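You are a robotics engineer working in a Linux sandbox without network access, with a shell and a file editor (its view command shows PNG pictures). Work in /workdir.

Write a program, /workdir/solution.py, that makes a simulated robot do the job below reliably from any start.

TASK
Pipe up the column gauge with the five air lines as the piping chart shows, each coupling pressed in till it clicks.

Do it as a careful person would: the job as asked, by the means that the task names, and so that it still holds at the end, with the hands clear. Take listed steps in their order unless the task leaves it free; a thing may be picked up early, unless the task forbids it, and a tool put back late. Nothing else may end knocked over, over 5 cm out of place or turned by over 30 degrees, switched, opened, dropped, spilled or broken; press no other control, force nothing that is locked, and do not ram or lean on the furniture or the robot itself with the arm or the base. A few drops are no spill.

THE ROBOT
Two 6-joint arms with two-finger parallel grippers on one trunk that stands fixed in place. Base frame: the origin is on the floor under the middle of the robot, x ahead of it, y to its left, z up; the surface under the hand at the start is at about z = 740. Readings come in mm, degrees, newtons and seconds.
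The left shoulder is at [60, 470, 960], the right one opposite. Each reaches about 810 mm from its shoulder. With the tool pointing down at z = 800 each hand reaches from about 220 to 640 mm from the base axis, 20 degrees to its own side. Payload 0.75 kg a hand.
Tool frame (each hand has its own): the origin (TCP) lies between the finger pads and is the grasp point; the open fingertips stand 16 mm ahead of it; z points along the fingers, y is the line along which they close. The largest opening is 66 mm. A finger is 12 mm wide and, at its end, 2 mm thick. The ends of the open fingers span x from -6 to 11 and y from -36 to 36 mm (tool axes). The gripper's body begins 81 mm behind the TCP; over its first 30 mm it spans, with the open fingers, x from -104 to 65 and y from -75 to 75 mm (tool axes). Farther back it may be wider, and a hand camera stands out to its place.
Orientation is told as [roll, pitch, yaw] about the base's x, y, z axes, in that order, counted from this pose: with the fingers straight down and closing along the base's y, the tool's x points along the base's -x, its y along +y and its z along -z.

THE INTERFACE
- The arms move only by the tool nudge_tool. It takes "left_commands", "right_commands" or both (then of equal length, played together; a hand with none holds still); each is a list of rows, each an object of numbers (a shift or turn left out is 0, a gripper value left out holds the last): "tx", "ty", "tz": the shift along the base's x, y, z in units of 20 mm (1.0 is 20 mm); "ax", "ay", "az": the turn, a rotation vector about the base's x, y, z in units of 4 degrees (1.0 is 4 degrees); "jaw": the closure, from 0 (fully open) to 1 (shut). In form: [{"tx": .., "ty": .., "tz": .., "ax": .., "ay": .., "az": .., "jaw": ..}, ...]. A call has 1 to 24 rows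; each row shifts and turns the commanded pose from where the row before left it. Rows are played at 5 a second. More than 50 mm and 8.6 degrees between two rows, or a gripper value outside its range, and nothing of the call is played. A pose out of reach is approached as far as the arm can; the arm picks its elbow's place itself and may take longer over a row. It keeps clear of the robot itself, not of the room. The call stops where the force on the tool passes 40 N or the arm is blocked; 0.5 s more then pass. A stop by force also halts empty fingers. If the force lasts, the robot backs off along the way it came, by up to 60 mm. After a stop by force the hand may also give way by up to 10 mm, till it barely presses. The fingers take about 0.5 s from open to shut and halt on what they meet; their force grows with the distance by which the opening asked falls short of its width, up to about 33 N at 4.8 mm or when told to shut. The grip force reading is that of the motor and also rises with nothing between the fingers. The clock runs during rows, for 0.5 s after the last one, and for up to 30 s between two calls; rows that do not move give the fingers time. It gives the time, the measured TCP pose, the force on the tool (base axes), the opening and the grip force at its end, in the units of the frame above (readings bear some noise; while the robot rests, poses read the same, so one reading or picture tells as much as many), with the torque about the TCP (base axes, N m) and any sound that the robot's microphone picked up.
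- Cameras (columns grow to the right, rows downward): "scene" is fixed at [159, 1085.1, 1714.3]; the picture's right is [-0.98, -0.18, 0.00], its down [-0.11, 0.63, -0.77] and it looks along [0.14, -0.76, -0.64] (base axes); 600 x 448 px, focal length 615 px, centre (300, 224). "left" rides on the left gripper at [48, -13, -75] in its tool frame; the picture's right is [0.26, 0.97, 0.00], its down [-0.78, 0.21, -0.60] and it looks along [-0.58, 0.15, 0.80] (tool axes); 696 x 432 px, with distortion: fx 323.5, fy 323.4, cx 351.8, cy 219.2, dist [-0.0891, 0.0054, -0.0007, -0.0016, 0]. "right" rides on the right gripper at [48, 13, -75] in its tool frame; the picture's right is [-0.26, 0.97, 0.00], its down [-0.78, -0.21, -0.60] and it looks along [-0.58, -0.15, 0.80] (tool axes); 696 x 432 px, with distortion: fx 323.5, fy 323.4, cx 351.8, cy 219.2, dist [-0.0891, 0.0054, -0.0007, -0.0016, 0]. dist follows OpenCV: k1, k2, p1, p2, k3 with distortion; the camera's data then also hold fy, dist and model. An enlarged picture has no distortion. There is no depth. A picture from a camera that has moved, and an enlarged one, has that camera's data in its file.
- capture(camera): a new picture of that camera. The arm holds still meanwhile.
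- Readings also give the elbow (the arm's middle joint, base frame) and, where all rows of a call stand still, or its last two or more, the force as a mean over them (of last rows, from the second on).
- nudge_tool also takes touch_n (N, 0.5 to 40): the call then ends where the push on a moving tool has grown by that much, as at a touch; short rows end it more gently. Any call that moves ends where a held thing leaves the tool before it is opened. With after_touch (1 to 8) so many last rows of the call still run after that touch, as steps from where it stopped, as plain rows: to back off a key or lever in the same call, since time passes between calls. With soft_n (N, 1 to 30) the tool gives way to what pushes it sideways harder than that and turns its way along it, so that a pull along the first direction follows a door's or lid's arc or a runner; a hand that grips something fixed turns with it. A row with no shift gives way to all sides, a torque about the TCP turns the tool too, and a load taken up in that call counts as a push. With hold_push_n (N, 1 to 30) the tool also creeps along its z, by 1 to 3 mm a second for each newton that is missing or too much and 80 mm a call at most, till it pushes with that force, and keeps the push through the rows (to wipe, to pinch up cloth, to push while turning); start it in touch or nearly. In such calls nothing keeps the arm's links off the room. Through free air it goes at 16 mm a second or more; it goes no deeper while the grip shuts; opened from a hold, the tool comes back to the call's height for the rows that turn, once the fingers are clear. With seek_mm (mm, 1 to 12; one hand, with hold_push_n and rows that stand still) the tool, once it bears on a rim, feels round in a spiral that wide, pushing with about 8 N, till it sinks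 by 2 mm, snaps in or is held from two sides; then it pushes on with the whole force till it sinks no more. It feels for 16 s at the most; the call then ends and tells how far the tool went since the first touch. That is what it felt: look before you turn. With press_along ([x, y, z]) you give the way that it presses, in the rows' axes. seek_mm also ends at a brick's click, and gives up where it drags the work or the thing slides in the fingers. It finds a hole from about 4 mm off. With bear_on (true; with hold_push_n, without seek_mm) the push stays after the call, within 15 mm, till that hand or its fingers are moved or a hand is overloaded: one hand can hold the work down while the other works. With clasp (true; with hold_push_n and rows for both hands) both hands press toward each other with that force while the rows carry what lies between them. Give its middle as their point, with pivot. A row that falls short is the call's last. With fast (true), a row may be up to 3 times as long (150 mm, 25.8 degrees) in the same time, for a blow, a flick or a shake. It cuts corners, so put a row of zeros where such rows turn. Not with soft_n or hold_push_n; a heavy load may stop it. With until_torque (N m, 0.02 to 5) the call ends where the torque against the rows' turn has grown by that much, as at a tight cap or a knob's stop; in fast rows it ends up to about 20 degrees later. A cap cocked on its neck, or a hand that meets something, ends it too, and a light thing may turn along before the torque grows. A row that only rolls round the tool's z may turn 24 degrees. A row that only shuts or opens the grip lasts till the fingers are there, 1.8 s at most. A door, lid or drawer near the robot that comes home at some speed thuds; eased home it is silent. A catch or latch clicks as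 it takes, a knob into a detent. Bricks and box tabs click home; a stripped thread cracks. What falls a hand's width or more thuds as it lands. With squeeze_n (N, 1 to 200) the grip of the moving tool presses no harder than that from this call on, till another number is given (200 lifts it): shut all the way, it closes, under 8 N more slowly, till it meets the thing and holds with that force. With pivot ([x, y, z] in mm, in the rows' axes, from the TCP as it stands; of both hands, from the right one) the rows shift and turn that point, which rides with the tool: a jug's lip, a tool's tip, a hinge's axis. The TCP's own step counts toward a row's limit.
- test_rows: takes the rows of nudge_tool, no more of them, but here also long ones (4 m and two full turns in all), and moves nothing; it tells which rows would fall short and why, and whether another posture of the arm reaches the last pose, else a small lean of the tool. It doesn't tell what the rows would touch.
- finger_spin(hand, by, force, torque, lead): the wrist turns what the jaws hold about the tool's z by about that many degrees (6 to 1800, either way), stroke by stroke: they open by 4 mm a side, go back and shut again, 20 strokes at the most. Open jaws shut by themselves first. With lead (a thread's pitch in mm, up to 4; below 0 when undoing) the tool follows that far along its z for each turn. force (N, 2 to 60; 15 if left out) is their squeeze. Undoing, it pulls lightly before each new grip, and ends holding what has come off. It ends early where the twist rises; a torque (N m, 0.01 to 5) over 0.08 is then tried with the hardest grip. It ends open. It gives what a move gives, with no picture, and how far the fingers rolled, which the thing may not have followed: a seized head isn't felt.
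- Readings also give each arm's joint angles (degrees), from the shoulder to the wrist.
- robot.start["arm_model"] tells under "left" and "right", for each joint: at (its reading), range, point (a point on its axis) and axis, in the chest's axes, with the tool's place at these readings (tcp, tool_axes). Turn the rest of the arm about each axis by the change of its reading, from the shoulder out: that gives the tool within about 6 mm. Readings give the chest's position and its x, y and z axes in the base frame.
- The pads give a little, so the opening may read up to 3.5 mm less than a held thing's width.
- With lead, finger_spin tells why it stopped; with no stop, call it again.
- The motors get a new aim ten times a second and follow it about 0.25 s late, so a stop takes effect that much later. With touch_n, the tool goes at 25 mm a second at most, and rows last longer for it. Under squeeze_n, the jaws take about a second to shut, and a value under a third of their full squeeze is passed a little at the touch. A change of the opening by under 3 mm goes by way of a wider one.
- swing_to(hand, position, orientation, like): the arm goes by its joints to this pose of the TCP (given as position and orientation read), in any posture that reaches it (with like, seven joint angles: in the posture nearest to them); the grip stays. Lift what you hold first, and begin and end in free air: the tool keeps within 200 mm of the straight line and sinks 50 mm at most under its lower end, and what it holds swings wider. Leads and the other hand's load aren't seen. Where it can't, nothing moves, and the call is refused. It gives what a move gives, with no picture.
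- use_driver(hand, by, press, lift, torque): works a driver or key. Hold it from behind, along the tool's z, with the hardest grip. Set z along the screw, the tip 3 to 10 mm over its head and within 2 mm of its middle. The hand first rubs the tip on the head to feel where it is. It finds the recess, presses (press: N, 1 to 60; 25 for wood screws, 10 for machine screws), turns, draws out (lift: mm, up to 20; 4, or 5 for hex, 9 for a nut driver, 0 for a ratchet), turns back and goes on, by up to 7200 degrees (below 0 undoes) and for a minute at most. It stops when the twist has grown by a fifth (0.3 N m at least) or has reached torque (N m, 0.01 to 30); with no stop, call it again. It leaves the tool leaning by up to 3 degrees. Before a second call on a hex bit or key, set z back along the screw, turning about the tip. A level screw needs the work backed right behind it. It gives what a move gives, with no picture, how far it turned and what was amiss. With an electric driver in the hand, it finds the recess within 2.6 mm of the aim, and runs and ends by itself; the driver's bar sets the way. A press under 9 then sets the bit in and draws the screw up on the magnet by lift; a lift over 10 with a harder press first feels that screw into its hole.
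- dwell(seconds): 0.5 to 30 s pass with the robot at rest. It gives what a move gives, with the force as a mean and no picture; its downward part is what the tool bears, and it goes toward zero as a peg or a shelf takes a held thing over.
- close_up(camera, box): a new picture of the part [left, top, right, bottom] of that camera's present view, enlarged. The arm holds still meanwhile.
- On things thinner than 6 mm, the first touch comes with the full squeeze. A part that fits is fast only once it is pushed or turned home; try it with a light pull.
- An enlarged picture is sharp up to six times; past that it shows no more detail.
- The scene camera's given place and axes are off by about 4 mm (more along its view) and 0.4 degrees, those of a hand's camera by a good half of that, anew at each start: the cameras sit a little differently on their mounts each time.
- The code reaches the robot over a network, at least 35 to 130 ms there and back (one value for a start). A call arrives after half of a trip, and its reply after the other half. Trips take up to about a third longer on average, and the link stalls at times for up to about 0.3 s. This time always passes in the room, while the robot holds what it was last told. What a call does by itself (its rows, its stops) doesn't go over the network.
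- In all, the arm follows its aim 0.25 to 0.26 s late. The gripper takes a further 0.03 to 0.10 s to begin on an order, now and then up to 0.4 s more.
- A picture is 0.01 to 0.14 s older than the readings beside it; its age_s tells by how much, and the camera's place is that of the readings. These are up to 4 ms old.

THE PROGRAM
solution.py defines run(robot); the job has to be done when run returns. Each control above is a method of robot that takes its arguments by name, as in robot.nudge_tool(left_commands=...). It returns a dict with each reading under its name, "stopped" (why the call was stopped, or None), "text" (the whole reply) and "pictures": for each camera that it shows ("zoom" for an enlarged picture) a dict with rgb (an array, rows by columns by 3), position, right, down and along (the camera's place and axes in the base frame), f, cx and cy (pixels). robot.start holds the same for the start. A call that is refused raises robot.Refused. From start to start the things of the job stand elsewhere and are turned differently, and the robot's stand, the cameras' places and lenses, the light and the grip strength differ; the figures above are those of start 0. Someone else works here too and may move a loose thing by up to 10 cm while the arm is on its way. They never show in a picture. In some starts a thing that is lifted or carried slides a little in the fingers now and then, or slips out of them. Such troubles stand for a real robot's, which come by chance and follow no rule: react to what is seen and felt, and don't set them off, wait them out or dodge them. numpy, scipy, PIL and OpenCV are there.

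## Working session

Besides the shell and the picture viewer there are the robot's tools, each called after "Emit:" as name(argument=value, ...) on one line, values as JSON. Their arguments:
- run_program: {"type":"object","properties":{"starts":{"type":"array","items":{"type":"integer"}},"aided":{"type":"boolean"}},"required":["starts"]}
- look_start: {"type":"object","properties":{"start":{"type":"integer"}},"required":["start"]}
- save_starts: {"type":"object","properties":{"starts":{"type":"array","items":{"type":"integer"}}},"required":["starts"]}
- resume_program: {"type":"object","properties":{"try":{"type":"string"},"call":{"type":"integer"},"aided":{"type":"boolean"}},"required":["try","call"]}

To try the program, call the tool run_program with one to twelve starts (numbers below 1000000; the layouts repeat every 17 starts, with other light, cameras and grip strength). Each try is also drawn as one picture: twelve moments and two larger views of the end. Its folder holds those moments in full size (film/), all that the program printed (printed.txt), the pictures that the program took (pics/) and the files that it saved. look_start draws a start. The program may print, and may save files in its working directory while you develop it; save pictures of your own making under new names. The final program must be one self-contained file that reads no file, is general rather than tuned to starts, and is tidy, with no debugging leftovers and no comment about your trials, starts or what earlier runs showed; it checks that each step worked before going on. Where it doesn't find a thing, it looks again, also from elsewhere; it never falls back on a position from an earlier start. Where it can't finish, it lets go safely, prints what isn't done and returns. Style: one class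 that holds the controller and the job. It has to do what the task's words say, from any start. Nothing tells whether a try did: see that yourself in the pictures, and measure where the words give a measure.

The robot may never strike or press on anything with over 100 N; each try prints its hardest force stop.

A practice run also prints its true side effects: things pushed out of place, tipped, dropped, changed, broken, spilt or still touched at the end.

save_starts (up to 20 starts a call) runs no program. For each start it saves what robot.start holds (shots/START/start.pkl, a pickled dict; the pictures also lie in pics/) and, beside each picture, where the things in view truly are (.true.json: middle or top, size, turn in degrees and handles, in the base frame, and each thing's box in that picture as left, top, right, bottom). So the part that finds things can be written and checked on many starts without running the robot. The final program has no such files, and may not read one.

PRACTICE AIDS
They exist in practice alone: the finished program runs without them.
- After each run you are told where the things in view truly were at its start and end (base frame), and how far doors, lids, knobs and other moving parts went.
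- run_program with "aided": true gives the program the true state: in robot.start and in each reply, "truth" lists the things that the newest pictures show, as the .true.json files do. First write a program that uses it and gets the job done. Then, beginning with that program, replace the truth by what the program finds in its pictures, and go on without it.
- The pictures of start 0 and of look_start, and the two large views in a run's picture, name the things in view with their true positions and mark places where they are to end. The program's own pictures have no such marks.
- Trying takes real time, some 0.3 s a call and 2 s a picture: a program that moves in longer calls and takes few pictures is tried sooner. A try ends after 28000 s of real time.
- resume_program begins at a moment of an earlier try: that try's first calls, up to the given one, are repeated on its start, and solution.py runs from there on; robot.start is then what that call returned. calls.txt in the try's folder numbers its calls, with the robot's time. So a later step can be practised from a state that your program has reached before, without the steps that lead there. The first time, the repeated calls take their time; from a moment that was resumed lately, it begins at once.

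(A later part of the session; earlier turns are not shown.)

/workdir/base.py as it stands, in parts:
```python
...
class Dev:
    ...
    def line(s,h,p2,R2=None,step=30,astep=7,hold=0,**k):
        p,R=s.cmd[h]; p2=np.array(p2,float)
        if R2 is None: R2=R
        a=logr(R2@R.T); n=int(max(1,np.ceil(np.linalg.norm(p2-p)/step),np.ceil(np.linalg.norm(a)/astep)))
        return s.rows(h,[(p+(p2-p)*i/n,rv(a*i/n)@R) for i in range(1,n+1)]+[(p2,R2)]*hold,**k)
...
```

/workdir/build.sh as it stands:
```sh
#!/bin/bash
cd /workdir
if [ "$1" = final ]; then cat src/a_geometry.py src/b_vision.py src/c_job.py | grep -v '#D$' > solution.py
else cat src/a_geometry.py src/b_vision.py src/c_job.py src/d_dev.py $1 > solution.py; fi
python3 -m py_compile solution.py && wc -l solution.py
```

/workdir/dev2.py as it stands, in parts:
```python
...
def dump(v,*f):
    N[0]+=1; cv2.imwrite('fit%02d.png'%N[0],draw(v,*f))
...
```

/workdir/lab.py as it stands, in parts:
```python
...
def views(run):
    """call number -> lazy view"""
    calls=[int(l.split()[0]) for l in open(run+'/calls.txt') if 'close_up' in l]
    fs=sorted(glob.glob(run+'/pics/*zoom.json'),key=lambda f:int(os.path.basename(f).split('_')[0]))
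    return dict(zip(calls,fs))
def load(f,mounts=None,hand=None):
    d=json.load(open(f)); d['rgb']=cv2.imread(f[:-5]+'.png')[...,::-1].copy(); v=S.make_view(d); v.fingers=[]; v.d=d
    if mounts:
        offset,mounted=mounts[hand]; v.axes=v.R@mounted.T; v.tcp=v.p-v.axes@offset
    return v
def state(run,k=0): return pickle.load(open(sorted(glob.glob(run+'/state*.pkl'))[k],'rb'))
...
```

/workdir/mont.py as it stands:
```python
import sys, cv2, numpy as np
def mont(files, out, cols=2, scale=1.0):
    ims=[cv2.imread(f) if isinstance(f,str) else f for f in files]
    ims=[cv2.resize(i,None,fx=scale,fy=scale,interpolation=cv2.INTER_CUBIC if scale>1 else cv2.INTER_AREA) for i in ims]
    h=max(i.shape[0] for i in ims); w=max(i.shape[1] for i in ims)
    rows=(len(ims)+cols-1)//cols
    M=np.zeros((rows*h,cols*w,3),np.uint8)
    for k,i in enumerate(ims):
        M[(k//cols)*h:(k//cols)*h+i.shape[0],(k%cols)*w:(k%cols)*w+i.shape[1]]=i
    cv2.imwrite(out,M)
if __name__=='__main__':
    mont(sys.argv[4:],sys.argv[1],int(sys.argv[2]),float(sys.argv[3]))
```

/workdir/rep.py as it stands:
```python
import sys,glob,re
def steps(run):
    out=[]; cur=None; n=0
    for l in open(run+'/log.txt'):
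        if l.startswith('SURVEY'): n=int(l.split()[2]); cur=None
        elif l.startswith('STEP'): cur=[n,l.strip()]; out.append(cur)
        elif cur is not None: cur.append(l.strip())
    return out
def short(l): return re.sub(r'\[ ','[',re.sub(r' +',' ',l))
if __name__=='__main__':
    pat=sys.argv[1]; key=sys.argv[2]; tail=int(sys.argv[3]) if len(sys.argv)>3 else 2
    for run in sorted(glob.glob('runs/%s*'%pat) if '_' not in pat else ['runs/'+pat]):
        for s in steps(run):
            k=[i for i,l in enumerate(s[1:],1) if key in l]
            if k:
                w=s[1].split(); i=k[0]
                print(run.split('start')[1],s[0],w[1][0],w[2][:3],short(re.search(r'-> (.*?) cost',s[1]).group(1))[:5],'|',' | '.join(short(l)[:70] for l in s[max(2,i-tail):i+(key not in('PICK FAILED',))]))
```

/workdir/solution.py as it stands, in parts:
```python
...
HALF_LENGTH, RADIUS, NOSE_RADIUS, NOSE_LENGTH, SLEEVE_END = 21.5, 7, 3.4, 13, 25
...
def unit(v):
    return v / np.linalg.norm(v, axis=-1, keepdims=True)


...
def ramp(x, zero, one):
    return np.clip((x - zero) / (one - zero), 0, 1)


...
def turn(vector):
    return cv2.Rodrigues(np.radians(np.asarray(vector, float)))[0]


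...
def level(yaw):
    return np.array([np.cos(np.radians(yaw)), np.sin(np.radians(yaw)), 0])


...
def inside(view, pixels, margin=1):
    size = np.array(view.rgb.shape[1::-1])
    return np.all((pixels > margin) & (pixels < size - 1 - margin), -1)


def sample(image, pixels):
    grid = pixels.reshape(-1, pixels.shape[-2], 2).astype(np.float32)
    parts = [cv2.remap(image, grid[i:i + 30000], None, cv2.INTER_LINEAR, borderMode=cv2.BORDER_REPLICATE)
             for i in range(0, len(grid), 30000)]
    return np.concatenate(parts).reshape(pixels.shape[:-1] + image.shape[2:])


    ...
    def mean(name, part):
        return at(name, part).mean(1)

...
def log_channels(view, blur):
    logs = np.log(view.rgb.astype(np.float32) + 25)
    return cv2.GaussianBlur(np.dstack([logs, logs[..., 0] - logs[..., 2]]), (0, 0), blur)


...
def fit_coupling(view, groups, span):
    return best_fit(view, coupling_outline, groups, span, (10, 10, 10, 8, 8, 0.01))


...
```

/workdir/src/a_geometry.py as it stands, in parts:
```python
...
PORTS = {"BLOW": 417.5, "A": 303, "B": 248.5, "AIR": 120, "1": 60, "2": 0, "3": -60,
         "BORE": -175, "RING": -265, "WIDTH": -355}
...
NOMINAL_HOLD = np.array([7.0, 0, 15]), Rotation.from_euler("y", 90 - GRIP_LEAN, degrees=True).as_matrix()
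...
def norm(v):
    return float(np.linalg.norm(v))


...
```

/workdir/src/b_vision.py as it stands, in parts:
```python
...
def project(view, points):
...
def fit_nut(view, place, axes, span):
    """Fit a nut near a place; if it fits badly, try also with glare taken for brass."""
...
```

```bash
cd /workdir && python3 - <<'E'
import glob,re
from rep import steps,short
n=0;g=0
for run in sorted(glob.glob('runs/020*')+glob.glob('runs/022*')):
    for s in steps(run):
        pr=[l for l in s if l.startswith('press')]
        if pr: n+=1; g+=pr[0].startswith('press True')
        for i,l in enumerate(s):
            if l.startswith('socket'):
                nxt=[x for x in s[i+1:] if x.startswith('press') or x.startswith('socket')]
                ins=[x for x in s[:i] if x.startswith('in ') or x.startswith('seek')][-1]
                print(run[5:8],run.split('start')[1],s[0],s[1].split()[2][:3],short(ins)[:28],'|',short(s[i-2])[6:],'|',short(s[i-1])[:9],short(l),'->',[x.split()[1][0] for x in nxt if x.startswith('press')])
print(n,g)
E
```

```text
Traceback (most recent call last):
  File "<stdin>", line 6, in <module>
AttributeError: 'int' object has no attribute 'startswith'
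```

```bash
cd /workdir && cat > sock.py <<'E'
import glob,re,sys
from rep import steps,short
n=0;g=0
for run in sorted(sum([glob.glob('runs/%s*'%a) for a in sys.argv[1:]],[])):
    for s in steps(run):
        n0=s[0]; s=s[1:]
        pr=[l for l in s if l.startswith('press')]
        if pr: n+=1; g+=pr[0].startswith('press True')
        for i,l in enumerate(s):
            if l.startswith('socket'):
                nxt=[x for x in s[i+1:] if x.startswith('press') or x.startswith('socket')]
                ins=[x for x in s[:i] if x.startswith('in ') or x.startswith('seek')][-1]
                p=[x for x in s[:i] if x.startswith('press')][-1]
                print(run[5:8],run.split('start')[1],n0,s[0].split()[2][:3],short(ins)[:28],'|',short(p)[12:],'|',short(s[i-1])[:9],short(l),'->',''.join(x.split()[1][0] for x in nxt if x.startswith('press')))
print(n,g)
E
python3 sock.py 020 022
```

```text
020 0 27 bla seek False [-0.3 1. -8.7] [- | 5 [0.1 0.1 -1.4] [0.9 -0.4 13.4] | held 0.65 socket [-1.4 0.7 -9.3] -> T
020 0 109 gre in [0.7 -0.1 -6.3] [-5.1 -0. | 3 [-0.1 -0.2 -2.4] [3.9 0.4 13.2] | held 0.59 socket [0.8 -0.4 -8.9] -> T
020 0 187 red in [1.6 0.1 -5.7] [-1.6 2.4  | 4 [0.2 0. -5.8] [2.5 -2.5 13.8] | held 0.61 socket [2.6 0. -11.5] -> T
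020 0 265 red seek False [-1.7 -0.9 -7.3]  | 5 [0.2 -0.2 -1. ] [2.8 -0.1 13.9] | held 0.61 socket [0.1 0.1 -7.3] -> T
020 0 406 yel in [1.8 0.7 -5.8] [-1.9 2.2  | 4 [-0.3 0.1 -5.2] [0.3 -0.7 14.6] | held 0.61 socket [1.9 0.5 -10.9] -> T
020 0 790 blu in [0.6 0.1 -5.8] [-4.9 3.4  | 4 [0. 0.1 -5. ] [0.6 -0.7 13.3] | held 0.62 socket [-0.9 -0. -10.6] -> T
020 1 86 yel in [1.4 0.1 -6.1] [-3.1 -2.5 | 5 [-0.2 0.3 -6.4] [2. 0.9 13.4] | held 0.64 socket [0.6 -0. -12.1] -> T
020 1 662 gre in [0.5 -1.1 -6.1] [-3.3 -1. | 4 [0. 0.4 -5.1] [0.7 0.1 13.5] | held 0.66 socket [-0.2 -0.3 -10.5] -> T
020 11 27 bla in [-0.3 0.6 -6.2] [-1.5 1.1 | 3 [-0.7 0.1 -2.7] [1.4 -0.7 13.6] | held 0.61 socket [0.2 0.8 -9.7] -> T
020 11 110 yel seek False [3.8 0.9 -9.6] [- | 4 [-1.5 -2.5 -8. ] [3.7 -0.5 12.4] | held 0.31 socket [14.8 -3.7 -24.9] -> 
020 11 232 gre in [0.9 -0.5 -6.5] [0.5 0. 4 | 3 [-0.7 0. -3.3] [1.9 0.2 13. ] | held 0.64 socket [0.5 -0.1 -9.7] -> T
020 11 424 red seek False [-2.1 -1.1 -10.4] | 7 [2.1 -0.6 -3.9] [-0.2 0. 15.3] | held 0.70 socket [-2.3 0.6 -3.7] -> FFF
020 11 606 yel in [0.6 0.2 -5.5] [-0.6 1. 4 | 4 [0.3 0. -4.9] [0. -1.5 13.5] | held 0.55 socket [1.9 0.3 -10.6] -> T
020 11 694 yel in [-0.3 1.7 -7.2] [-3.5 -1. | 3 [-0.5 -0.3 -2.8] [0.7 -0.1 13.5] | held 0.61 socket [-1.2 1.7 -10.5] -> T
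020 11 923 blu in [1.7 -1.3 -5.8] [-5. 3.3  | 3 [-0.5 0.5 -2.5] [0.4 -0.8 13.3] | held 0.62 socket [-0.3 -0.7 -8.8] -> T
020 12 62 yel in [0.7 0.4 -6.7] [-4.8 5.8  | 4 [0. 0.1 -3.1] [-0.1 0.3 13.9] | held 0.66 socket [1.6 1.1 -9.4] -> T
020 12 288 yel in [-0.8 -0.3 -5.7] [-2.8 -1 | 4 [0.3 -0.1 -3. ] [1.9 -0.1 14. ] | held 0.63 socket [-1.3 0.4 -8.8] -> T
020 12 424 gre seek False [0.9 0.7 -3.5] [- | 0 [0. 0. 0.] [-0. -1. 9.4] | held 0.81 socket [3.6 0.9 0.3] -> T
020 12 604 blu seek False [1.9 0.4 -7.8] [- | 4 [-0.1 0.3 -0.8] [1.3 0.3 14.1] | held 0.71 socket [-1.7 0.3 -7.3] -> T
020 12 715 blu in [-0.6 0.6 -7.4] [-0.7 -0. | 3 [0.1 -0.1 -2.9] [0.4 -0.6 14.2] | held 0.58 socket [-3.3 0.4 -10.2] -> T
020 2 25 gre in [-0.2 -1. -6. ] [-0. -0.5 | 5 [0.2 0. -5.9] [2. 0.8 13.8] | held 0.66 socket [-0.2 0. -11.3] -> T
020 2 103 yel seek False [-2.5 1. -7.3] [- | 5 [-1.6 -0.6 -2.5] [-2.1 1.7 16.9] | held 0.55 socket [3. 1. -6.8] -> FT
020 2 262 gre seek False [0.5 -0.8 -10.1]  | 4 [-0.3 0. -1. ] [0.3 -0.1 13. ] | held 0.59 socket [-2.5 -0.5 -10.5] -> T
020 2 346 yel in [1.4 -0.6 -5.7] [-3.6 -3. | 5 [0. 0.1 -4.3] [2.9 0.5 14.7] | held 0.55 socket [1.4 -0.7 -9.8] -> T
020 2 577 blu in [-0.8 0.4 -6.5] [-2.5 1.4 | 4 [0.1 0. -3.2] [-2.5 1.3 14.2] | held 0.57 socket [1.5 1. -10. ] -> FFF
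020 2 746 bla in [-0.1 0.5 -6.6] [-0.8 1.4 | 4 [0. 0. -3.2] [0.1 -0.3 13.1] | held 0.67 socket [-0.4 0.3 -9.5] -> T
020 3 25 bla seek False [-0. -0.1 -6.4] [ | 4 [0.4 0.1 -1.8] [-0.9 1.2 13.1] | held 0.68 socket [-1. -0.1 -8.1] -> T
020 3 106 red in [-1.1 -0.1 -6.9] [-3.6 -2 | 4 [-0.2 -0.2 -3.2] [3.5 0.2 13.2] | held 0.65 socket [-1.3 0.2 -9.8] -> T
020 3 305 gre in [-1.4 0.3 -6.4] [-0.6 -0. | 3 [0.4 -0.1 -3.2] [3.2 1.4 13.1] | held 0.63 socket [-2. 0.2 -9.2] -> T
020 3 610 yel seek False [-1.6 0.1 -9.3] [ | 5 [0. -0.4 -1. ] [1.5 -0.7 14.8] | held 0.69 socket [-1.4 0.6 -9.7] -> T
020 4 320 yel in [-0. -0.1 -6.2] [-1.7 -1. | 3 [0.1 -0.2 -1.4] [1.1 0. 14.5] | held 0.60 socket [1.5 -0.4 -7.4] -> T
020 5 353 bla in [0.1 -1.3 -5.9] [-2.6 1.4 | 5 [0.1 0. -3.9] [2.3 0.1 14.4] | held 0.64 socket [-0.2 -1.2 -10.9] -> T
020 5 651 blu in [-0.8 -0.9 -7.1] [-1.2 1. | 3 [0.1 0.1 -4.9] [0.9 -1. 13.2] | held 0.68 socket [0.9 -0.8 -11.9] -> T
020 5 884 gre in [-0.1 0.5 -7.3] [-4.4 -1. | 4 [-0.4 -0.6 -3.8] [2.8 0.9 13.7] | held 0.60 socket [-1.5 1.1 -11.9] -> T
020 6 79 bla seek False [-0.6 -0.7 -8.8]  | 5 [-0.1 0.1 -0.9] [2.1 0.8 13.4] | held 0.63 socket [-1.4 -1.4 -9.8] -> T
020 6 156 red seek False [-0.3 -0.5 -6.6]  | 5 [0.1 0.4 -0.6] [0.1 0.2 13.7] | held 0.53 socket [2.3 -0.2 -7.5] -> T
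020 6 245 red in [-0.7 0.9 -7.1] [-4.6 -4. | 3 [0. 0.1 -1.5] [3.8 2.4 13.6] | held 0.63 socket [1.6 0.4 -8.7] -> T
020 6 324 yel seek False [-4.2 -0.2 -11.6] | 2 [0.4 -0.4 -0.2] [-0.4 2.3 13.5] | held 0.57 socket [-1.3 -1. -9.5] -> T
020 6 557 yel seek False [1.9 0. -3.3] [3. | 0 [0. 0. 0.] [3.6 2.6 7.2] | held 0.62 socket [1.8 -0. -1.3] -> FT
020 6 557 yel in [0.3 0.2 -6. ] [-4.5 -2.9 | 4 [0. -0.3 -5. ] [0.3 0.5 14.3] | held 0.47 socket [2.4 -1. -10.7] -> T
020 7 25 bla in [-0.8 0.1 -6.2] [-2.1 0.6 | 3 [-0.1 -0.3 -3.7] [-1.4 0.2 13.6] | held 0.70 socket [-1.1 -0.3 -9.8] -> T
020 7 95 yel in [1.3 0.2 -5.5] [-2.4 2.8  | 3 [0.1 0.1 -3.8] [0. 1.2 13.4] | held 0.53 socket [-0.6 0.1 -8.7] -> T
020 7 175 gre seek False [-4.3 -1.2 -7.7]  | 4 [0.6 0.2 -0.8] [0.8 -0.9 13.4] | held 0.67 socket [-1.8 -0.9 -8.2] -> T
020 7 248 gre in [-0.8 0.1 -6.3] [-4.7 -5. | 4 [-0.2 -0.1 -2.9] [3.3 2.5 14.4] | held 0.58 socket [-2.2 -0.5 -8.9] -> T
020 7 391 yel in [-0.2 -0.7 -5.7] [-0.1 -0 | 3 [0.2 0. -2.8] [0.4 0.4 13.2] | held 0.70 socket [-1.3 -0.1 -8.2] -> T
020 7 530 red seek False [1. -1. -6.7] [-2 | 5 [-0.1 0.1 -0.9] [1.6 0.9 14.9] | held 0.69 socket [-3.5 0.1 -6.6] -> T
020 7 670 bla seek False [-2.4 -1.1 -9.5]  | 4 [0.3 -0.1 -0.9] [0.7 1.2 13.6] | held 0.70 socket [-1.3 -1.1 -10.1] -> T
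020 8 25 bla seek False [1.6 -0.6 -7.5] [ | 4 [0.2 0.1 -0.9] [1.3 0.1 14.6] | held 0.72 socket [-1.1 -0.8 -7.7] -> T
020 8 104 bla in [-0.9 -1.4 -6.9] [-5.8 1. | 3 [-0.3 0.1 -2.5] [4.6 0.2 14. ] | held 0.60 socket [-1.7 -1.6 -9.3] -> T
020 8 232 red seek False [-1.5 0.3 -8.6] [ | 4 [0.3 -0.3 -0.7] [2.5 1.1 13.4] | held 0.58 socket [-2.1 0.7 -8.6] -> T
020 8 371 gre seek False [-0. -0.2 -8.4] [ | 5 [0.3 -0.1 -1.3] [-1.4 -0.1 15.2] | held 0.64 socket [-2.2 0.6 -9.5] -> T
020 9 191 red seek False [2.9 0.3 -7.2] [- | 5 [-0.9 -0.2 -1.5] [-1.1 -1. 14.8] | held 0.61 socket [-2.4 0.4 -7.5] -> T
020 9 269 yel in [-0.6 0.3 -6.8] [-1.9 -0. | 3 [-0.1 -0.4 -3.1] [1. 0.3 13.3] | held 0.64 socket [-2.2 0.6 -10.1] -> T
020 9 347 gre in [-0.9 0.1 -7.2] [-3.7 -1. | 3 [-1.5 0.7 -3.6] [0.6 0.3 13. ] | held 0.53 socket [-1.6 0.4 -10.5] -> T
020 9 461 yel in [0.2 0.2 -6.8] [-2.8 -4.3 | 3 [-0.3 -0.1 -3.1] [0.6 1.5 13.1] | held 0.57 socket [-0.8 0.1 -9.4] -> T
020 9 638 gre seek False [0.7 1.9 -6.8] [- | 2 [-2.1 0.8 -4.1] [-1.2 0.2 13.1] | held 0.61 socket [3.8 2.6 0.7] -> F
020 9 638 gre seek False [-6.9 3.1 -10.4]  | 5 [-5.5 1.4 -9.5] [-0.2 -0.4 7.9] | held 0.22 socket [-20.9 3. -31.8] -> 
020 9 787 gre in [0.1 -0.1 -6.9] [-2.9 -0. | 3 [-0.1 -0.2 -2.3] [-1.4 -1.4 15.2] | held 0.50 socket [-0.4 -0.3 -8.1] -> T
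020 9 932 blu seek False [0.8 -1. -6. ] [- | 4 [0. 0.4 -0.4] [0.4 1.4 14.2] | held 0.73 socket [-2.4 -0.8 -5.7] -> T
022 1 28 red seek False [-1.4 -1.7 -9. ]  | 4 [-0.1 0. -0.7] [1.6 0.1 13.1] | held 0.67 socket [-1.4 -1.5 -9.5] -> T
022 12 55 red in [2. 0.3 -6.9] [2.4 -2.3 3 | 3 [0.1 0. -3. ] [-0.1 1.2 13.3] | held 0.62 socket [2.4 0.4 -11.7] -> T
022 18 122 red seek False [0.8 -0.4 -8.4] [ | 5 [-0.1 0.3 -1.5] [1.6 0.2 13.7] | held 0.57 socket [-1.3 -0. -9.2] -> T
022 19 25 red in [0.4 0.2 -5.7] [-0.6 2.1  | 4 [0. 0. -4.6] [1.2 -1.7 13.9] | held 0.63 socket [2.4 0.5 -10.2] -> T
022 2 25 red in [-0.4 -0.2 -5.5] [-0. -0. | 4 [0.2 0.1 -4.5] [-0.8 0.9 13.5] | held 0.63 socket [1.9 0.2 -10.2] -> T
022 2 144 red in [-1.7 -0.3 -6. ] [0.7 -0. | 3 [-0.2 0.3 -3. ] [-0. 0.4 14.6] | held 0.51 socket [-1.4 0.2 -8.4] -> T
022 5 25 red seek False [0.2 1.5 -7.2] [- | 5 [0. -0.5 -2. ] [1.1 0.2 15.1] | held 0.60 socket [-1.5 0.2 -10.8] -> T
022 5 137 red in [1.4 -0.5 -7.1] [3.2 4.1  | 3 [0.1 0.3 -3.1] [0.3 1.4 13.1] | held 0.50 socket [-2.8 -0.2 -10.9] -> FF
022 9 25 red seek False [1.4 2.7 -3.5] [2 | 0 [0. 0. 0.] [2.1 0.2 9.2] | held 0.76 socket [0.8 6.1 0.4] -> FT
022 9 25 red seek False [2. 1.4 -7.5] [-3 | 5 [-0.2 -0.3 -0.9] [1.3 0.4 15.8] | held 0.57 socket [0.2 0.1 -6.8] -> T
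022 9 170 red in [1.1 0.1 -7.1] [1.8 1.5 3 | 3 [-0.7 -0.3 -4.2] [-0.3 -0.9 14.8] | held 0.58 socket [-0.9 -0.1 -9.4] -> T
129 60
```

```bash
cd /workdir && ls runs/020_start2/fit{5[89],6[0-4]}* runs/020_start11/fit4[3-9]* | tr '\n' ' '; grep STEP runs/020_start2/log.txt | cut -c1-60; grep STEP runs/020_start11/log.txt | cut -c1-60; cat fp.py
```

```text
runs/020_start11/fit431.jpg runs/020_start11/fit443.jpg runs/020_start11/fit445.jpg runs/020_start11/fit448.jpg runs/020_start11/fit473.jpg runs/020_start2/fit580.jpg runs/020_start2/fit584.jpg runs/020_start2/fit593.jpg runs/020_start2/fit595.jpg runs/020_start2/fit598.jpg runs/020_start2/fit615.jpg STEP right green [ 351.3 -275. ] -> WIDTH cost 24.1 rank 20.
STEP left yellow [399.8 270.3] -> 1 cost 0.0 rank 26.3 lean 
STEP left black [377.9 253.7] -> A cost 44.0 rank 10.0 lean 
STEP right green [331.1 -49.3] -> 3 cost 0.0 rank 36 lean 33
STEP right yellow [ 312.4 -273.1] -> RING cost 40.4 rank 36 
STEP left red [339.2 385.3] -> 2 cost 45.3 rank 34.2 lean 33
STEP right blue [401.6 -81. ] -> (array([316.1, 130.9]), 95)
STEP right blue [ 350.2 -230.8] -> AIR cost 44.2 rank 23.9 l
STEP left blue [315.1  69.9] -> B cost 39.3 rank 0 lean 33 s
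STEP left black [383.6 159.8] -> (array([282.3, 291.1]), 178
STEP left black [296.5 295.3] -> BLOW cost 8.6 rank 0 lean 3
STEP left black [410.2  81. ] -> A cost 0.4 rank 10.0 lean 3
STEP right yellow [ 450.4 -288.8] -> RING cost 47.8 rank 17.
STEP right green [ 359.4 -259. ] -> WIDTH cost 64.4 rank 20.
STEP right green [ 397.1 -127. ] -> 3 cost 40.0 rank 36 lean
STEP left red [343.5 164.3] -> 2 cost 45.0 rank 52.8 lean 33
STEP right red [ 312.2 -235.4] -> BORE cost 40.6 rank 0 lean
STEP right red [ 295.5 -271.4] -> BORE cost 56.5 rank 0 lean
STEP right yellow [ 356.6 -310.9] -> (array([ 401.1, -322. ]
STEP right yellow [389.5  36. ] -> 1 cost 40.0 rank 25.2 lea
STEP right yellow [ 357.7 -339. ] -> RING cost 56.9 rank 0 l
STEP right blue [427.3 -81.7] -> (array([361.6, -42.5]), 102
STEP left black [427.3 413.6] -> (array([354.5, 397.4]), 137
STEP left black [346.1 397.4] -> BLOW cost 13.1 rank 0 lean 
STEP right blue [350.4 -49. ] -> (array([324. , 116.9]), 109
STEP left blue [320.1 116.4] -> B cost 53.6 rank 10.0 lean 3
import sys,glob,cv2
from mont import mont
# fp.py cols scale run:first:last ...
ims=[]
for a in sys.argv[3:]:
    run,lo,hi=a.split(':')
    fs=[f for p in ('fit','scene','lost') for f in glob.glob('runs/%s/%s*.jpg'%(run.replace('s','_start'),p))]
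    num=lambda f:int(''.join(c for c in f.split('/')[-1] if c.isdigit()))
    for f in sorted(fs,key=num):
        if int(lo)<=num(f)<=int(hi):
            im=cv2.resize(cv2.imread(f),(696,432)); cv2.putText(im,'%s %d'%(run,num(f)),(300,425),0,1,(255,0,255),2); ims.append(im)
print(len(ims)); mont(ims,'v/m.jpg',int(sys.argv[1]),float(sys.argv[2]))
```

```bash
cd /workdir && python3 fp.py 4 0.55 020s2:593:616 020s11:443:474
```

```text
8
```

View /workdir/v/m.jpg

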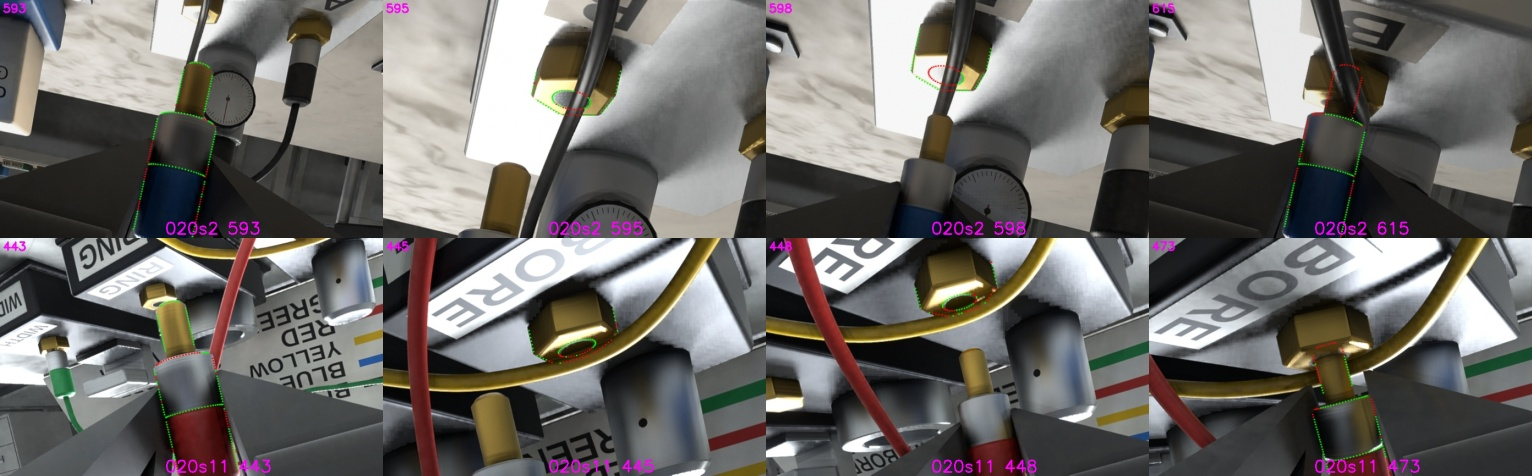

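```bash
cd /workdir && cat lab.py; tail -22 runs/020_start2/log.txt | cut -c1-130; grep -n "unlatched" src_v2/c_job.py
```

```text
import solution as S, numpy as np, pickle, json, glob, cv2, re, os
from types import SimpleNamespace as NS
S.dbg_fit=lambda *a:0
def views(run):
    """call number -> lazy view"""
    calls=[int(l.split()[0]) for l in open(run+'/calls.txt') if 'close_up' in l]
    fs=sorted(glob.glob(run+'/pics/*zoom.json'),key=lambda f:int(os.path.basename(f).split('_')[0]))
    return dict(zip(calls,fs))
def load(f,mounts=None,hand=None):
    d=json.load(open(f)); d['rgb']=cv2.imread(f[:-5]+'.png')[...,::-1].copy(); v=S.make_view(d); v.fingers=[]; v.d=d
    if mounts:
        offset,mounted=mounts[hand]; v.axes=v.R@mounted.T; v.tcp=v.p-v.axes@offset
    return v
def state(run,k=0): return pickle.load(open(sorted(glob.glob(run+'/state*.pkl'))[k],'rb'))
def fits(run):
    """(kind, hand, call, logline) for each fit picture, in order"""
    ns=sorted(int(f[-7:-4]) for f in glob.glob(run+'/fit*.jpg')); out=[]; hand=None; i=0; prev=None
    for l in open(run+'/log.txt'):
        w=l.split()
        if not w: continue
        if w[0]=='STEP': hand=w[1]
        if w[0] in('lying','held','drift','nut') and l.startswith('   '):
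            if w[0]=='nut' and prev=='drift': out.append(('nut2',hand,ns[i-1],l))
            elif w[0]=='nut' and prev=='held' and len(out)>1 and out[-2][0]=='drift': out.append(('nut2',hand,ns[i-2],l))
            elif i<len(ns): out.append((w[0],hand,ns[i],l)); i+=1
            prev=w[0]
    return out
def draw(v,outline,fit):
    im=v.rgb[...,::-1].copy(); _,px,_,_=S.edge_points(v,outline,fit.p,fit.R)
    for u in px: cv2.circle(im,(int(u[0]*16),int(u[1]*16)),12,(0,0,255),-1,cv2.LINE_AA,4)
    return im
      pr [-0.2  0.1 -1.6] [2.5 0.2 8.7]
      pr [-0.1 -0.2 -2.3] [ 1.9 -0.4 11.6]
      pr [ 0.   0.  -3.2] [ 0.1 -0.3 13.1]
   press False 4 [ 0.   0.  -3.2] [ 0.1 -0.3 13.1]
   held 0.67 [ 7.4 -0.3 15.2] [-0.3 55.8  0.1]
   socket [-0.4  0.3 -9.5]
   down miss [ 0.3 -0.7  1.7] 0
   down miss [ 0.4 -0.1 -2.4] 3
   top [ 2.5 -0.5 -1.5] [-2.1  0.9  7.2]
      pr [ 0.6  0.3 -0.2] [ 0.1  0.2 10.4]
      pr [ 0.6  1.1 -0.9] [ 0.2  0.4 13.5]
      pr [-0.4  0.8 -3.3] [ 0.2  0.5 14.7]
   press True 3 [-0.4  0.8 -3.3] [ 0.2  0.5 14.7]
SURVEY call 817 t=998 real 2379
SURVEY call 827 t=1004 real 2395
SURVEY call 837 t=1010 real 2410
SURVEY call 847 t=1016 real 2425
SURVEY call 857 t=1021 real 2438
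SURVEY call 867 t=1027 real 2453
SURVEY call 877 t=1033 real 2466
SURVEY call 889 t=1043 real 2484
RESULT 9 misses 0 0
19:        self.unlatched = []                                         # ports whose coupling never clicked
587:                    self.unlatched.append(port)
588:            if self.clicked or port in self.unlatched:
719:        for port in self.unlatched:
```

```bash
cd /workdir && ./build.sh >/dev/null && cat > nutset.py <<'E'
from lab import *
from multiprocessing import Pool
import sys
def one(run):
    out=[]; V=views(run); st=state(run)
    # last looks: a fit picture whose close-up is followed by the insertion
    hand=None; ns=sorted(int(os.path.basename(f)[3:-4]) for f in glob.glob(run+'/fit*.jpg')); steps=[]; n=0
    for l in open(run+'/log.txt'):
        if l.startswith('SURVEY'): n=int(l.split()[2])
        if l.startswith('STEP'): steps.append((n,l.split()[1],l.split()[2],l.split('->')[1].split()[0]))
    for c in ns:
        s=[s for s in steps if s[0]<c]
        if not s or s[-1][3] not in S.PORTS or c not in V: continue
        _,hand,col,port=s[-1]; v=load(V[c],st['mount'],hand)
        if abs(v.axes[2,0])<.4 and 0: continue
        tip=v.tcp+v.axes@(S.NOMINAL_HOLD[0]+21.5*S.NOMINAL_HOLD[1][:,2]); P=st['row_origin']+S.PORTS[port]*st['row_axes'][:,1]
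        if np.linalg.norm((tip-P)[:2])>22 or not -2<tip[2]-P[2]<25 or (v.axes@S.NOMINAL_HOLD[1][:,2])[2]>-.9: continue
        nut=S.fit_nut(v,tip-11*S.UP,st['row_axes'],9)
        if nut.share>.55 and (tip-nut.p)[2]>4: out.append(NS(run=run,c=c,f=V[c],hand=hand,col=col,port=port,p=nut.p,R=nut.R,share=nut.share,mount=st['mount']))
    return out
if __name__=='__main__':
    runs=sorted(sum([glob.glob('runs/%s*'%a) for a in sys.argv[2:]],[]))
    out=sum(Pool(os.cpu_count()).map(one,runs),[]); pickle.dump(out,open(sys.argv[1],'wb')); print(len(out))
E
nproc; time python3 nutset.py v/nuts.pkl 020 022 019
```

```text
2
138
real	0m20.659s
user	0m32.631s
sys	0m5.716s
```

```bash
cd /workdir && cat > nutshow.py <<'E'
from lab import *
from mont import mont
import sys
def crop(d,half=24,px=150):
    v=load(d.f); s=v.f[0]/((d.p-v.p)@v.R[:,2]); u=S.project(v,d.p+3*S.UP); k=2*half*s/px
    M=np.array([[k,0,u[0]-half*s],[0,k,u[1]-half*s]]); im=cv2.warpAffine(v.rgb[...,::-1],M,(px,px),flags=cv2.WARP_INVERSE_MAP|cv2.INTER_AREA)
    return im,M
if __name__=='__main__':
    D=pickle.load(open('v/nuts.pkl','rb')); ims=[]
    for i,d in enumerate(D):
        im,_=crop(d); cv2.putText(im,str(i),(2,146),0,.5,(255,0,255),1); ims.append(im)
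    mont(ims,'v/m.jpg',14,.9)
E
python3 nutshow.py
```

```text
(no output)
```

View /workdir/v/m.jpg

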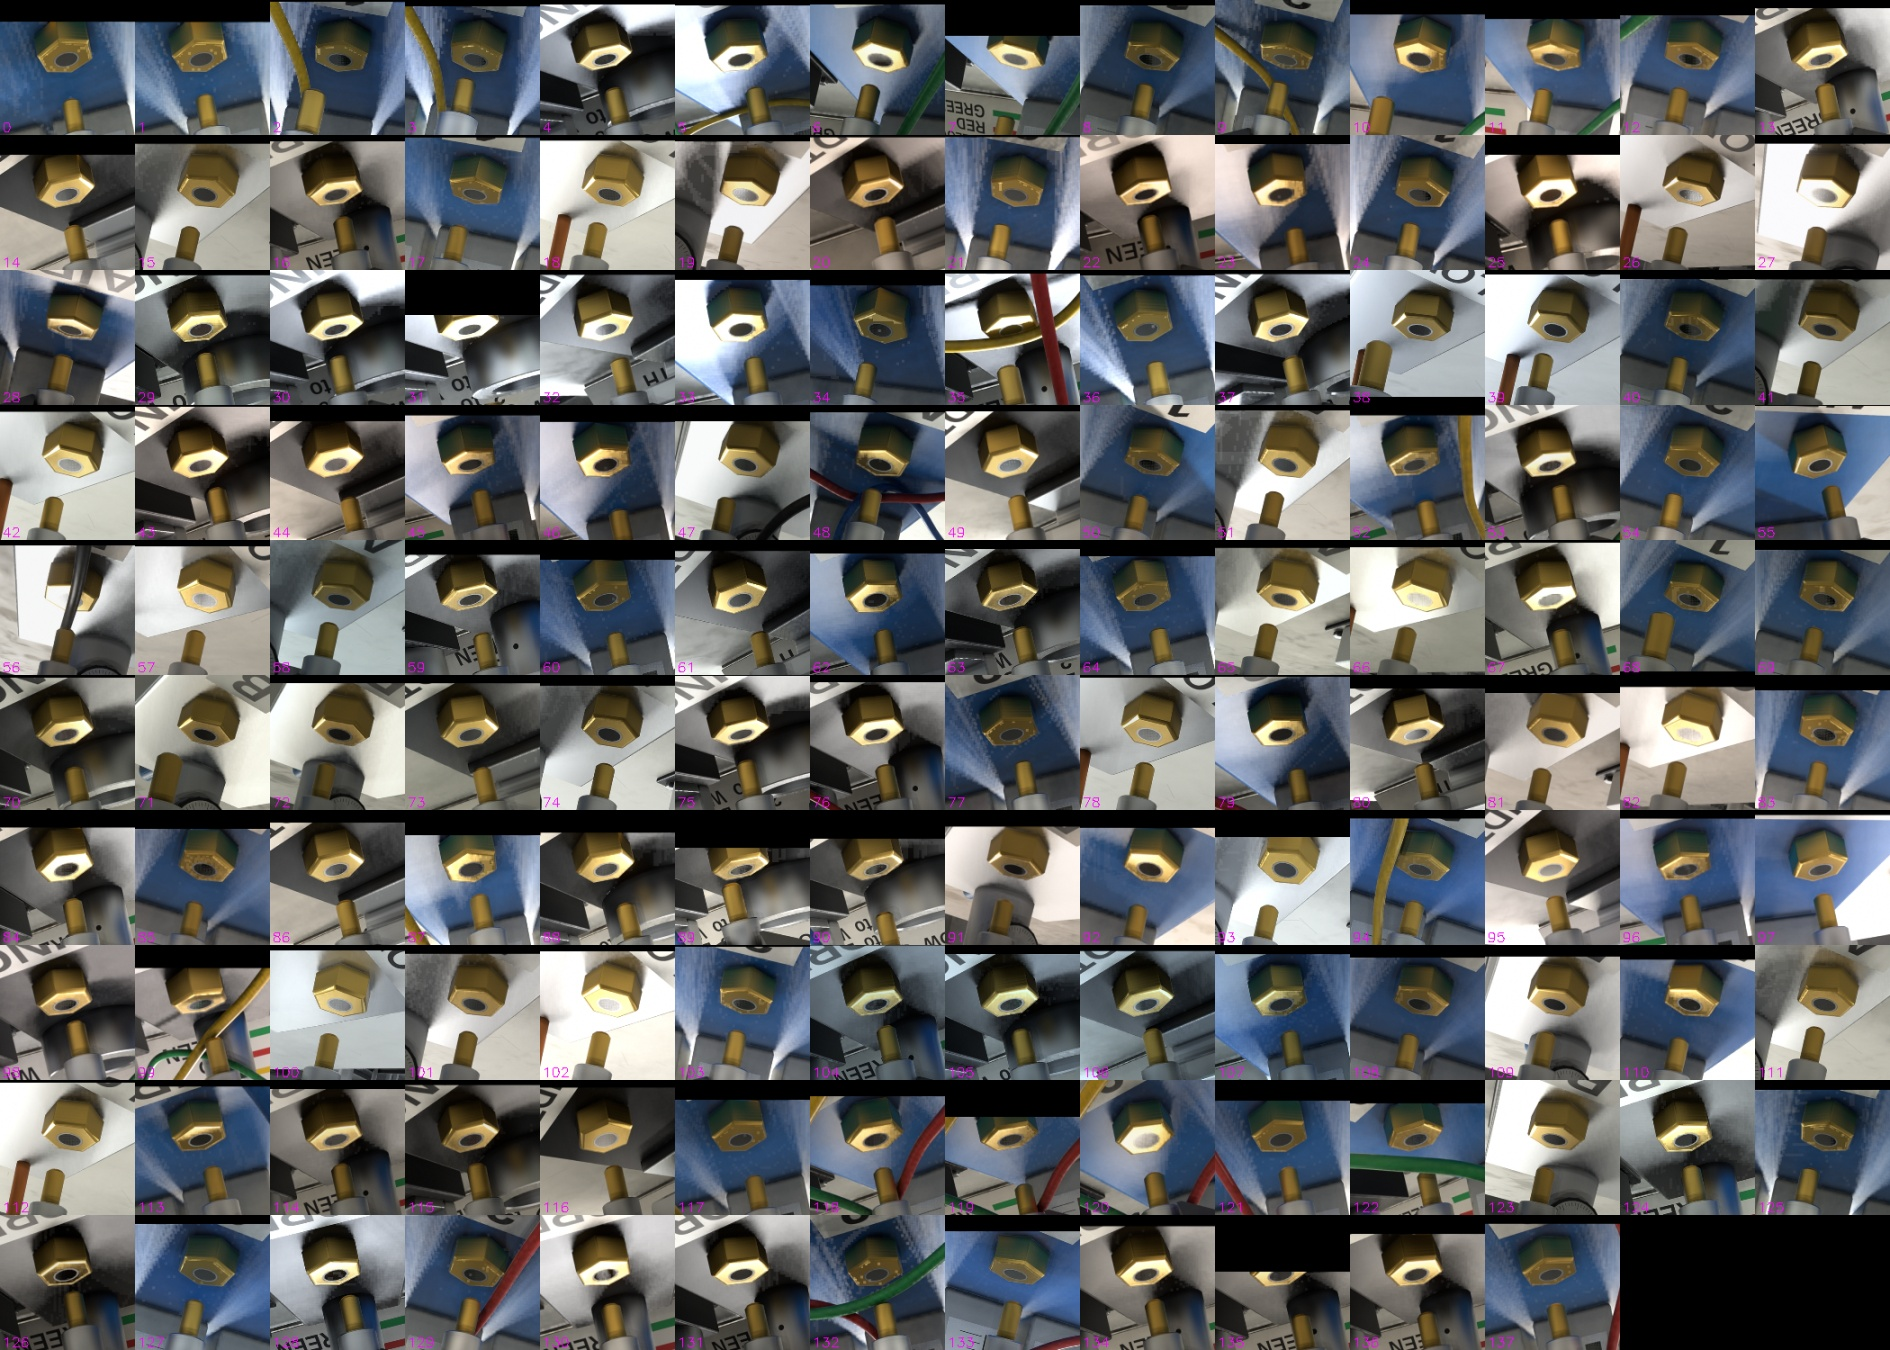

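```bash
cd /workdir && cat > tube.py <<'E'
from lab import *
from mont import mont
from nutshow import crop
import time
from solution import *
def hose_at_nut(view, nut):
    """How much it looks as if a hose ran over a nut: a long curve with an edge on both sides, 0 to 1."""
    scale = view.f[0] / ((nut.p - view.p) @ view.R[:, 2])
    channels = log_channels(view, 0.2 * scale)[..., :3]
    channels = np.dstack([channels, 2*(channels - channels.mean(2, keepdims=True))])
    gx, gy = (cv2.Sobel(channels, -1, *order, scale=scale / 8) for order in ((1, 0), (0, 1)))
    tensor = np.dstack([(gx * gx).mean(2), (gx * gy).mean(2), (gy * gy).mean(2)])
    along, offsets = np.arange(-21, 21.1, 1.5), np.arange(-11.5, 11.6, 0.25)
    best = (0,)
    for angle in range(0, 180, 6):
        for bow in np.arange(-2, 3) / 100:
            t, n = level(angle)[:2], level(angle + 90)[:2]
            normals = unit(n - 2 * bow * along[:, None] * t)
            pixels = project(view, nut.p + 2 * nut.R[:, 2]) + scale * (along[:, None] * t + bow * along[:, None]**2 * n + offsets[:, None, None] * normals)
            J = sample(tensor, pixels)
            across = J[..., 0] * normals[:, 0]**2 + 2 * J[..., 1] * normals[:, 0] * normals[:, 1] + J[..., 2] * normals[:, 1]**2
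            edge = ramp(np.sqrt(np.maximum(across,0)) - 2.5 * np.sqrt(np.maximum(J[..., 0] + J[..., 2] - across, 0)), 0.02, 0.12)
            seen = inside(view, pixels)
            for width in (16, 18, 20, 22):
                both = np.minimum(edge[width:], edge[:-width]); ok = seen[width:] & seen[:-width]
                score = (both * ok).sum(1) / np.maximum(ok.sum(1), 22)
                k = score.argmax()
                if score[k] > best[0]: best = (score[k], pixels[k], pixels[k + width], both[k], offsets[k]+width/8, width/4)
    return best
if __name__=='__main__':
    D=pickle.load(open('v/nuts.pkl','rb')); R=[]; t=time.time()
    for i,d in enumerate(D):
        v=load(d.f); b=hose_at_nut(v,d); im,M=crop(d,28,200)
        for P in b[1:3]:
            for u,g in zip((P-M[:,2])/M[0,0],b[3]): cv2.circle(im,(int(u[0]),int(u[1])),1,(0,255,0) if g>.5 else (0,0,255),-1)
        cv2.putText(im,'%d %.2f %.1f %.1f'%(i,b[0],b[4],b[5]),(2,196),0,.5,(255,0,255),1); R.append((b[0],i,im))
    print((time.time()-t)/len(D)); R.sort(key=lambda r:-r[0]); mont([r[2] for r in R[:24]],'v/m.jpg',8,1)
    print([(i,round(s,2)) for s,i,_ in R if i in (35,56,132,122,99,94,9,48,2,3)])
E
python3 tube.py
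```

```text
0.10509705197983894
[(122, np.float64(0.95)), (132, np.float64(0.61)), (99, np.float64(0.61)), (35, np.float64(0.59)), (56, np.float64(0.47)), (9, np.float64(0.41)), (94, np.float64(0.38)), (2, np.float64(0.28)), (48, np.float64(0.26)), (3, np.float64(0.25))]
```

View /workdir/v/m.jpg

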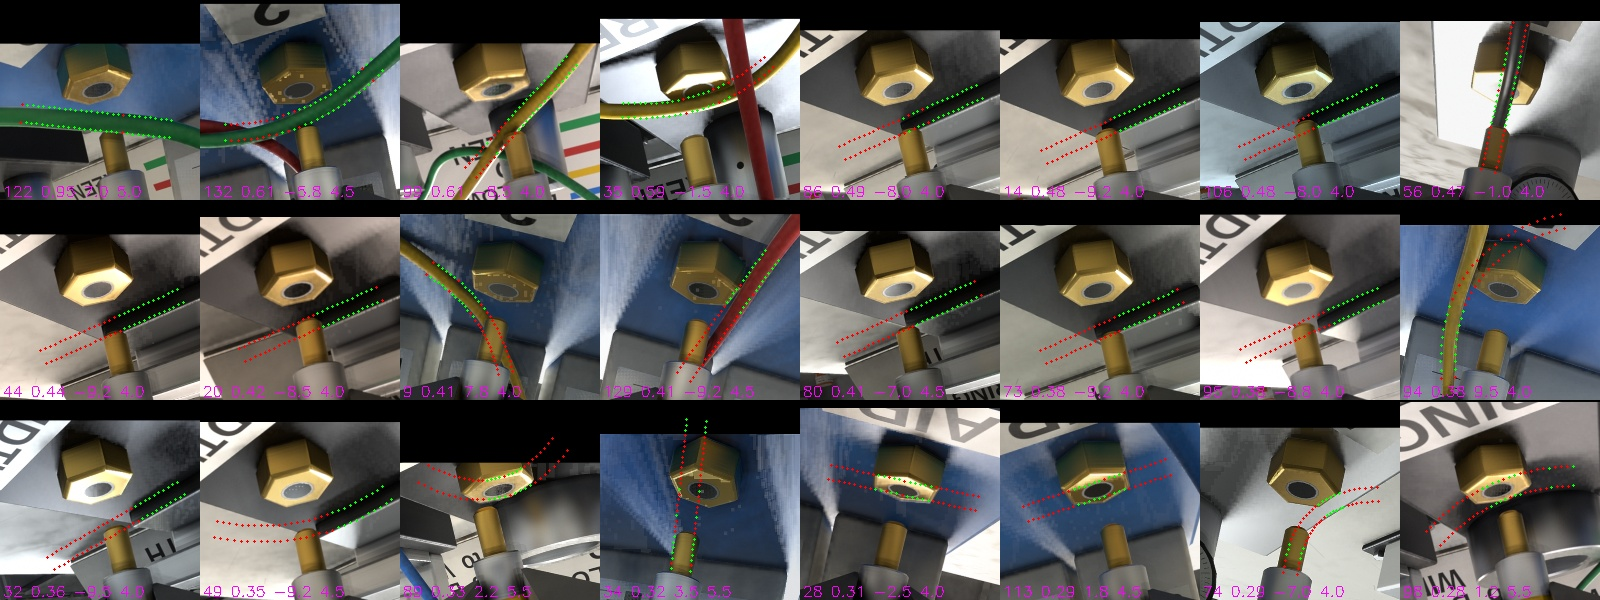

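```bash
cd /workdir && cat > tube.py <<'E'
from lab import *
from mont import mont
from nutshow import crop
import time
from solution import *
def hose_at_nut(view, nut, tip):
    """How much it looks as if a hose ran over a nut: a long curve with an edge on each side, from 0 to 1."""
    scale = view.f[0] / ((nut.p - view.p) @ view.R[:, 2])
    logs = log_channels(view, 0.2 * scale)[..., :3]
    logs = np.dstack([logs, 2 * (logs - logs.mean(2, keepdims=True))])
    gx, gy = (cv2.Sobel(logs, -1, *order, scale=scale / 8) for order in ((1, 0), (0, 1)))
    shown = np.ones(gx.shape[:2], np.float32)
    for start, radius in ((NOSE_RADIUS, NOSE_RADIUS), (NOSE_LENGTH + 5, RADIUS)):
        ends = project(view, tip + np.outer([start, 40], nut.R[:, 2])).astype(int)
        cv2.line(shown, ends[0].tolist(), ends[1].tolist(), 0, int(2.6 * radius * scale))
    maps = np.dstack([(gx * gx).mean(2), (gx * gy).mean(2), (gy * gy).mean(2), shown])
    along, offsets = np.arange(-22.5, 23, 1.5)[:, None], np.arange(-10, 10.1, 0.25)[:, None, None]
    middle, best = project(view, nut.p + 2 * nut.R[:, 2]), (0,)
    for angle in range(0, 180, 5):
        for bow in np.arange(-4, 5) / 200:
            t, n = level(angle)[:2], level(angle + 90)[:2]
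            normals = unit(n - 2 * bow * along * t)
            pixels = middle + scale * (along * t + bow * along**2 * n + offsets * normals)
            xx, xy, yy, seen = sample(maps, pixels).transpose(2, 0, 1)
            across = xx * normals[:, 0]**2 + 2 * xy * normals.prod(1) + yy * normals[:, 1]**2
            edge = ramp(np.sqrt(np.abs(across)) - 2.5 * np.sqrt(np.abs(xx + yy - across)), 0.02, 0.12)
            edge, seen = cv2.dilate(edge, np.ones((3, 1))), seen * inside(view, pixels)
            for width in (14, 17, 20):
                weight = seen[width:] * seen[:-width]
                both = np.minimum(edge[width:], edge[:-width]) * weight
                halves = [both[:, half].sum(1) / np.maximum(weight[:, half].sum(1), 6) for half in (slice(16), slice(15, None))]
                score = np.sqrt(halves[0] * halves[1])
                k = score.argmax()
                if score[k] > best[0]: best = (score[k], pixels[k], pixels[k + width], both[k], offsets[k,0,0]+width/8, width/4)
    return best
if __name__=='__main__':
    D=pickle.load(open('v/nuts.pkl','rb')); R=[]; t=time.time()
    for i,d in enumerate(D):
        v=load(d.f,d.mount,d.hand)
        if not hasattr(d,'tip'):
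            sw=[v.axes @ NOMINAL_HOLD[1] @ turn([0, s, 0]) for s in range(-12, 13, 6)]
            f=fit_coupling(v,[[(v.tcp + v.axes @ [0, 0, z] + 8 * Q[:, 2], Q) for Q in sw] for z in (8,11,14)],5); d.tip=f.p+21.5*f.R[:,2]
        b=hose_at_nut(v,d,d.tip); im,M=crop(d,28,200)
        if len(b)==1: continue
        for P in b[1:3]:
            for u,g in zip((P-M[:,2])/M[0,0],b[3]): cv2.circle(im,(int(u[0]),int(u[1])),1,(0,255,0) if g>.5 else (0,0,255),-1)
        cv2.putText(im,'%d %.2f %.1f %.1f'%(i,b[0],b[4],b[5]),(2,196),0,.5,(255,0,255),1); R.append((b[0],i,im))
    pickle.dump(D,open('v/nuts.pkl','wb'))
    print((time.time()-t)/len(D)); R.sort(key=lambda r:-r[0]); mont([r[2] for r in R[:16]],'v/m.jpg',8,1)
    print([(i,round(float(s),2)) for s,i,_ in R if i in (35,56,132,122,99,94,9,48,2,3)])
E
python3 tube.py
```

```text
0.3381423259126967
[(122, 0.96), (56, 0.95), (132, 0.89), (99, 0.85), (35, 0.82), (9, 0.71), (48, 0.45), (94, 0.22), (2, 0.18), (3, 0.18)]
```

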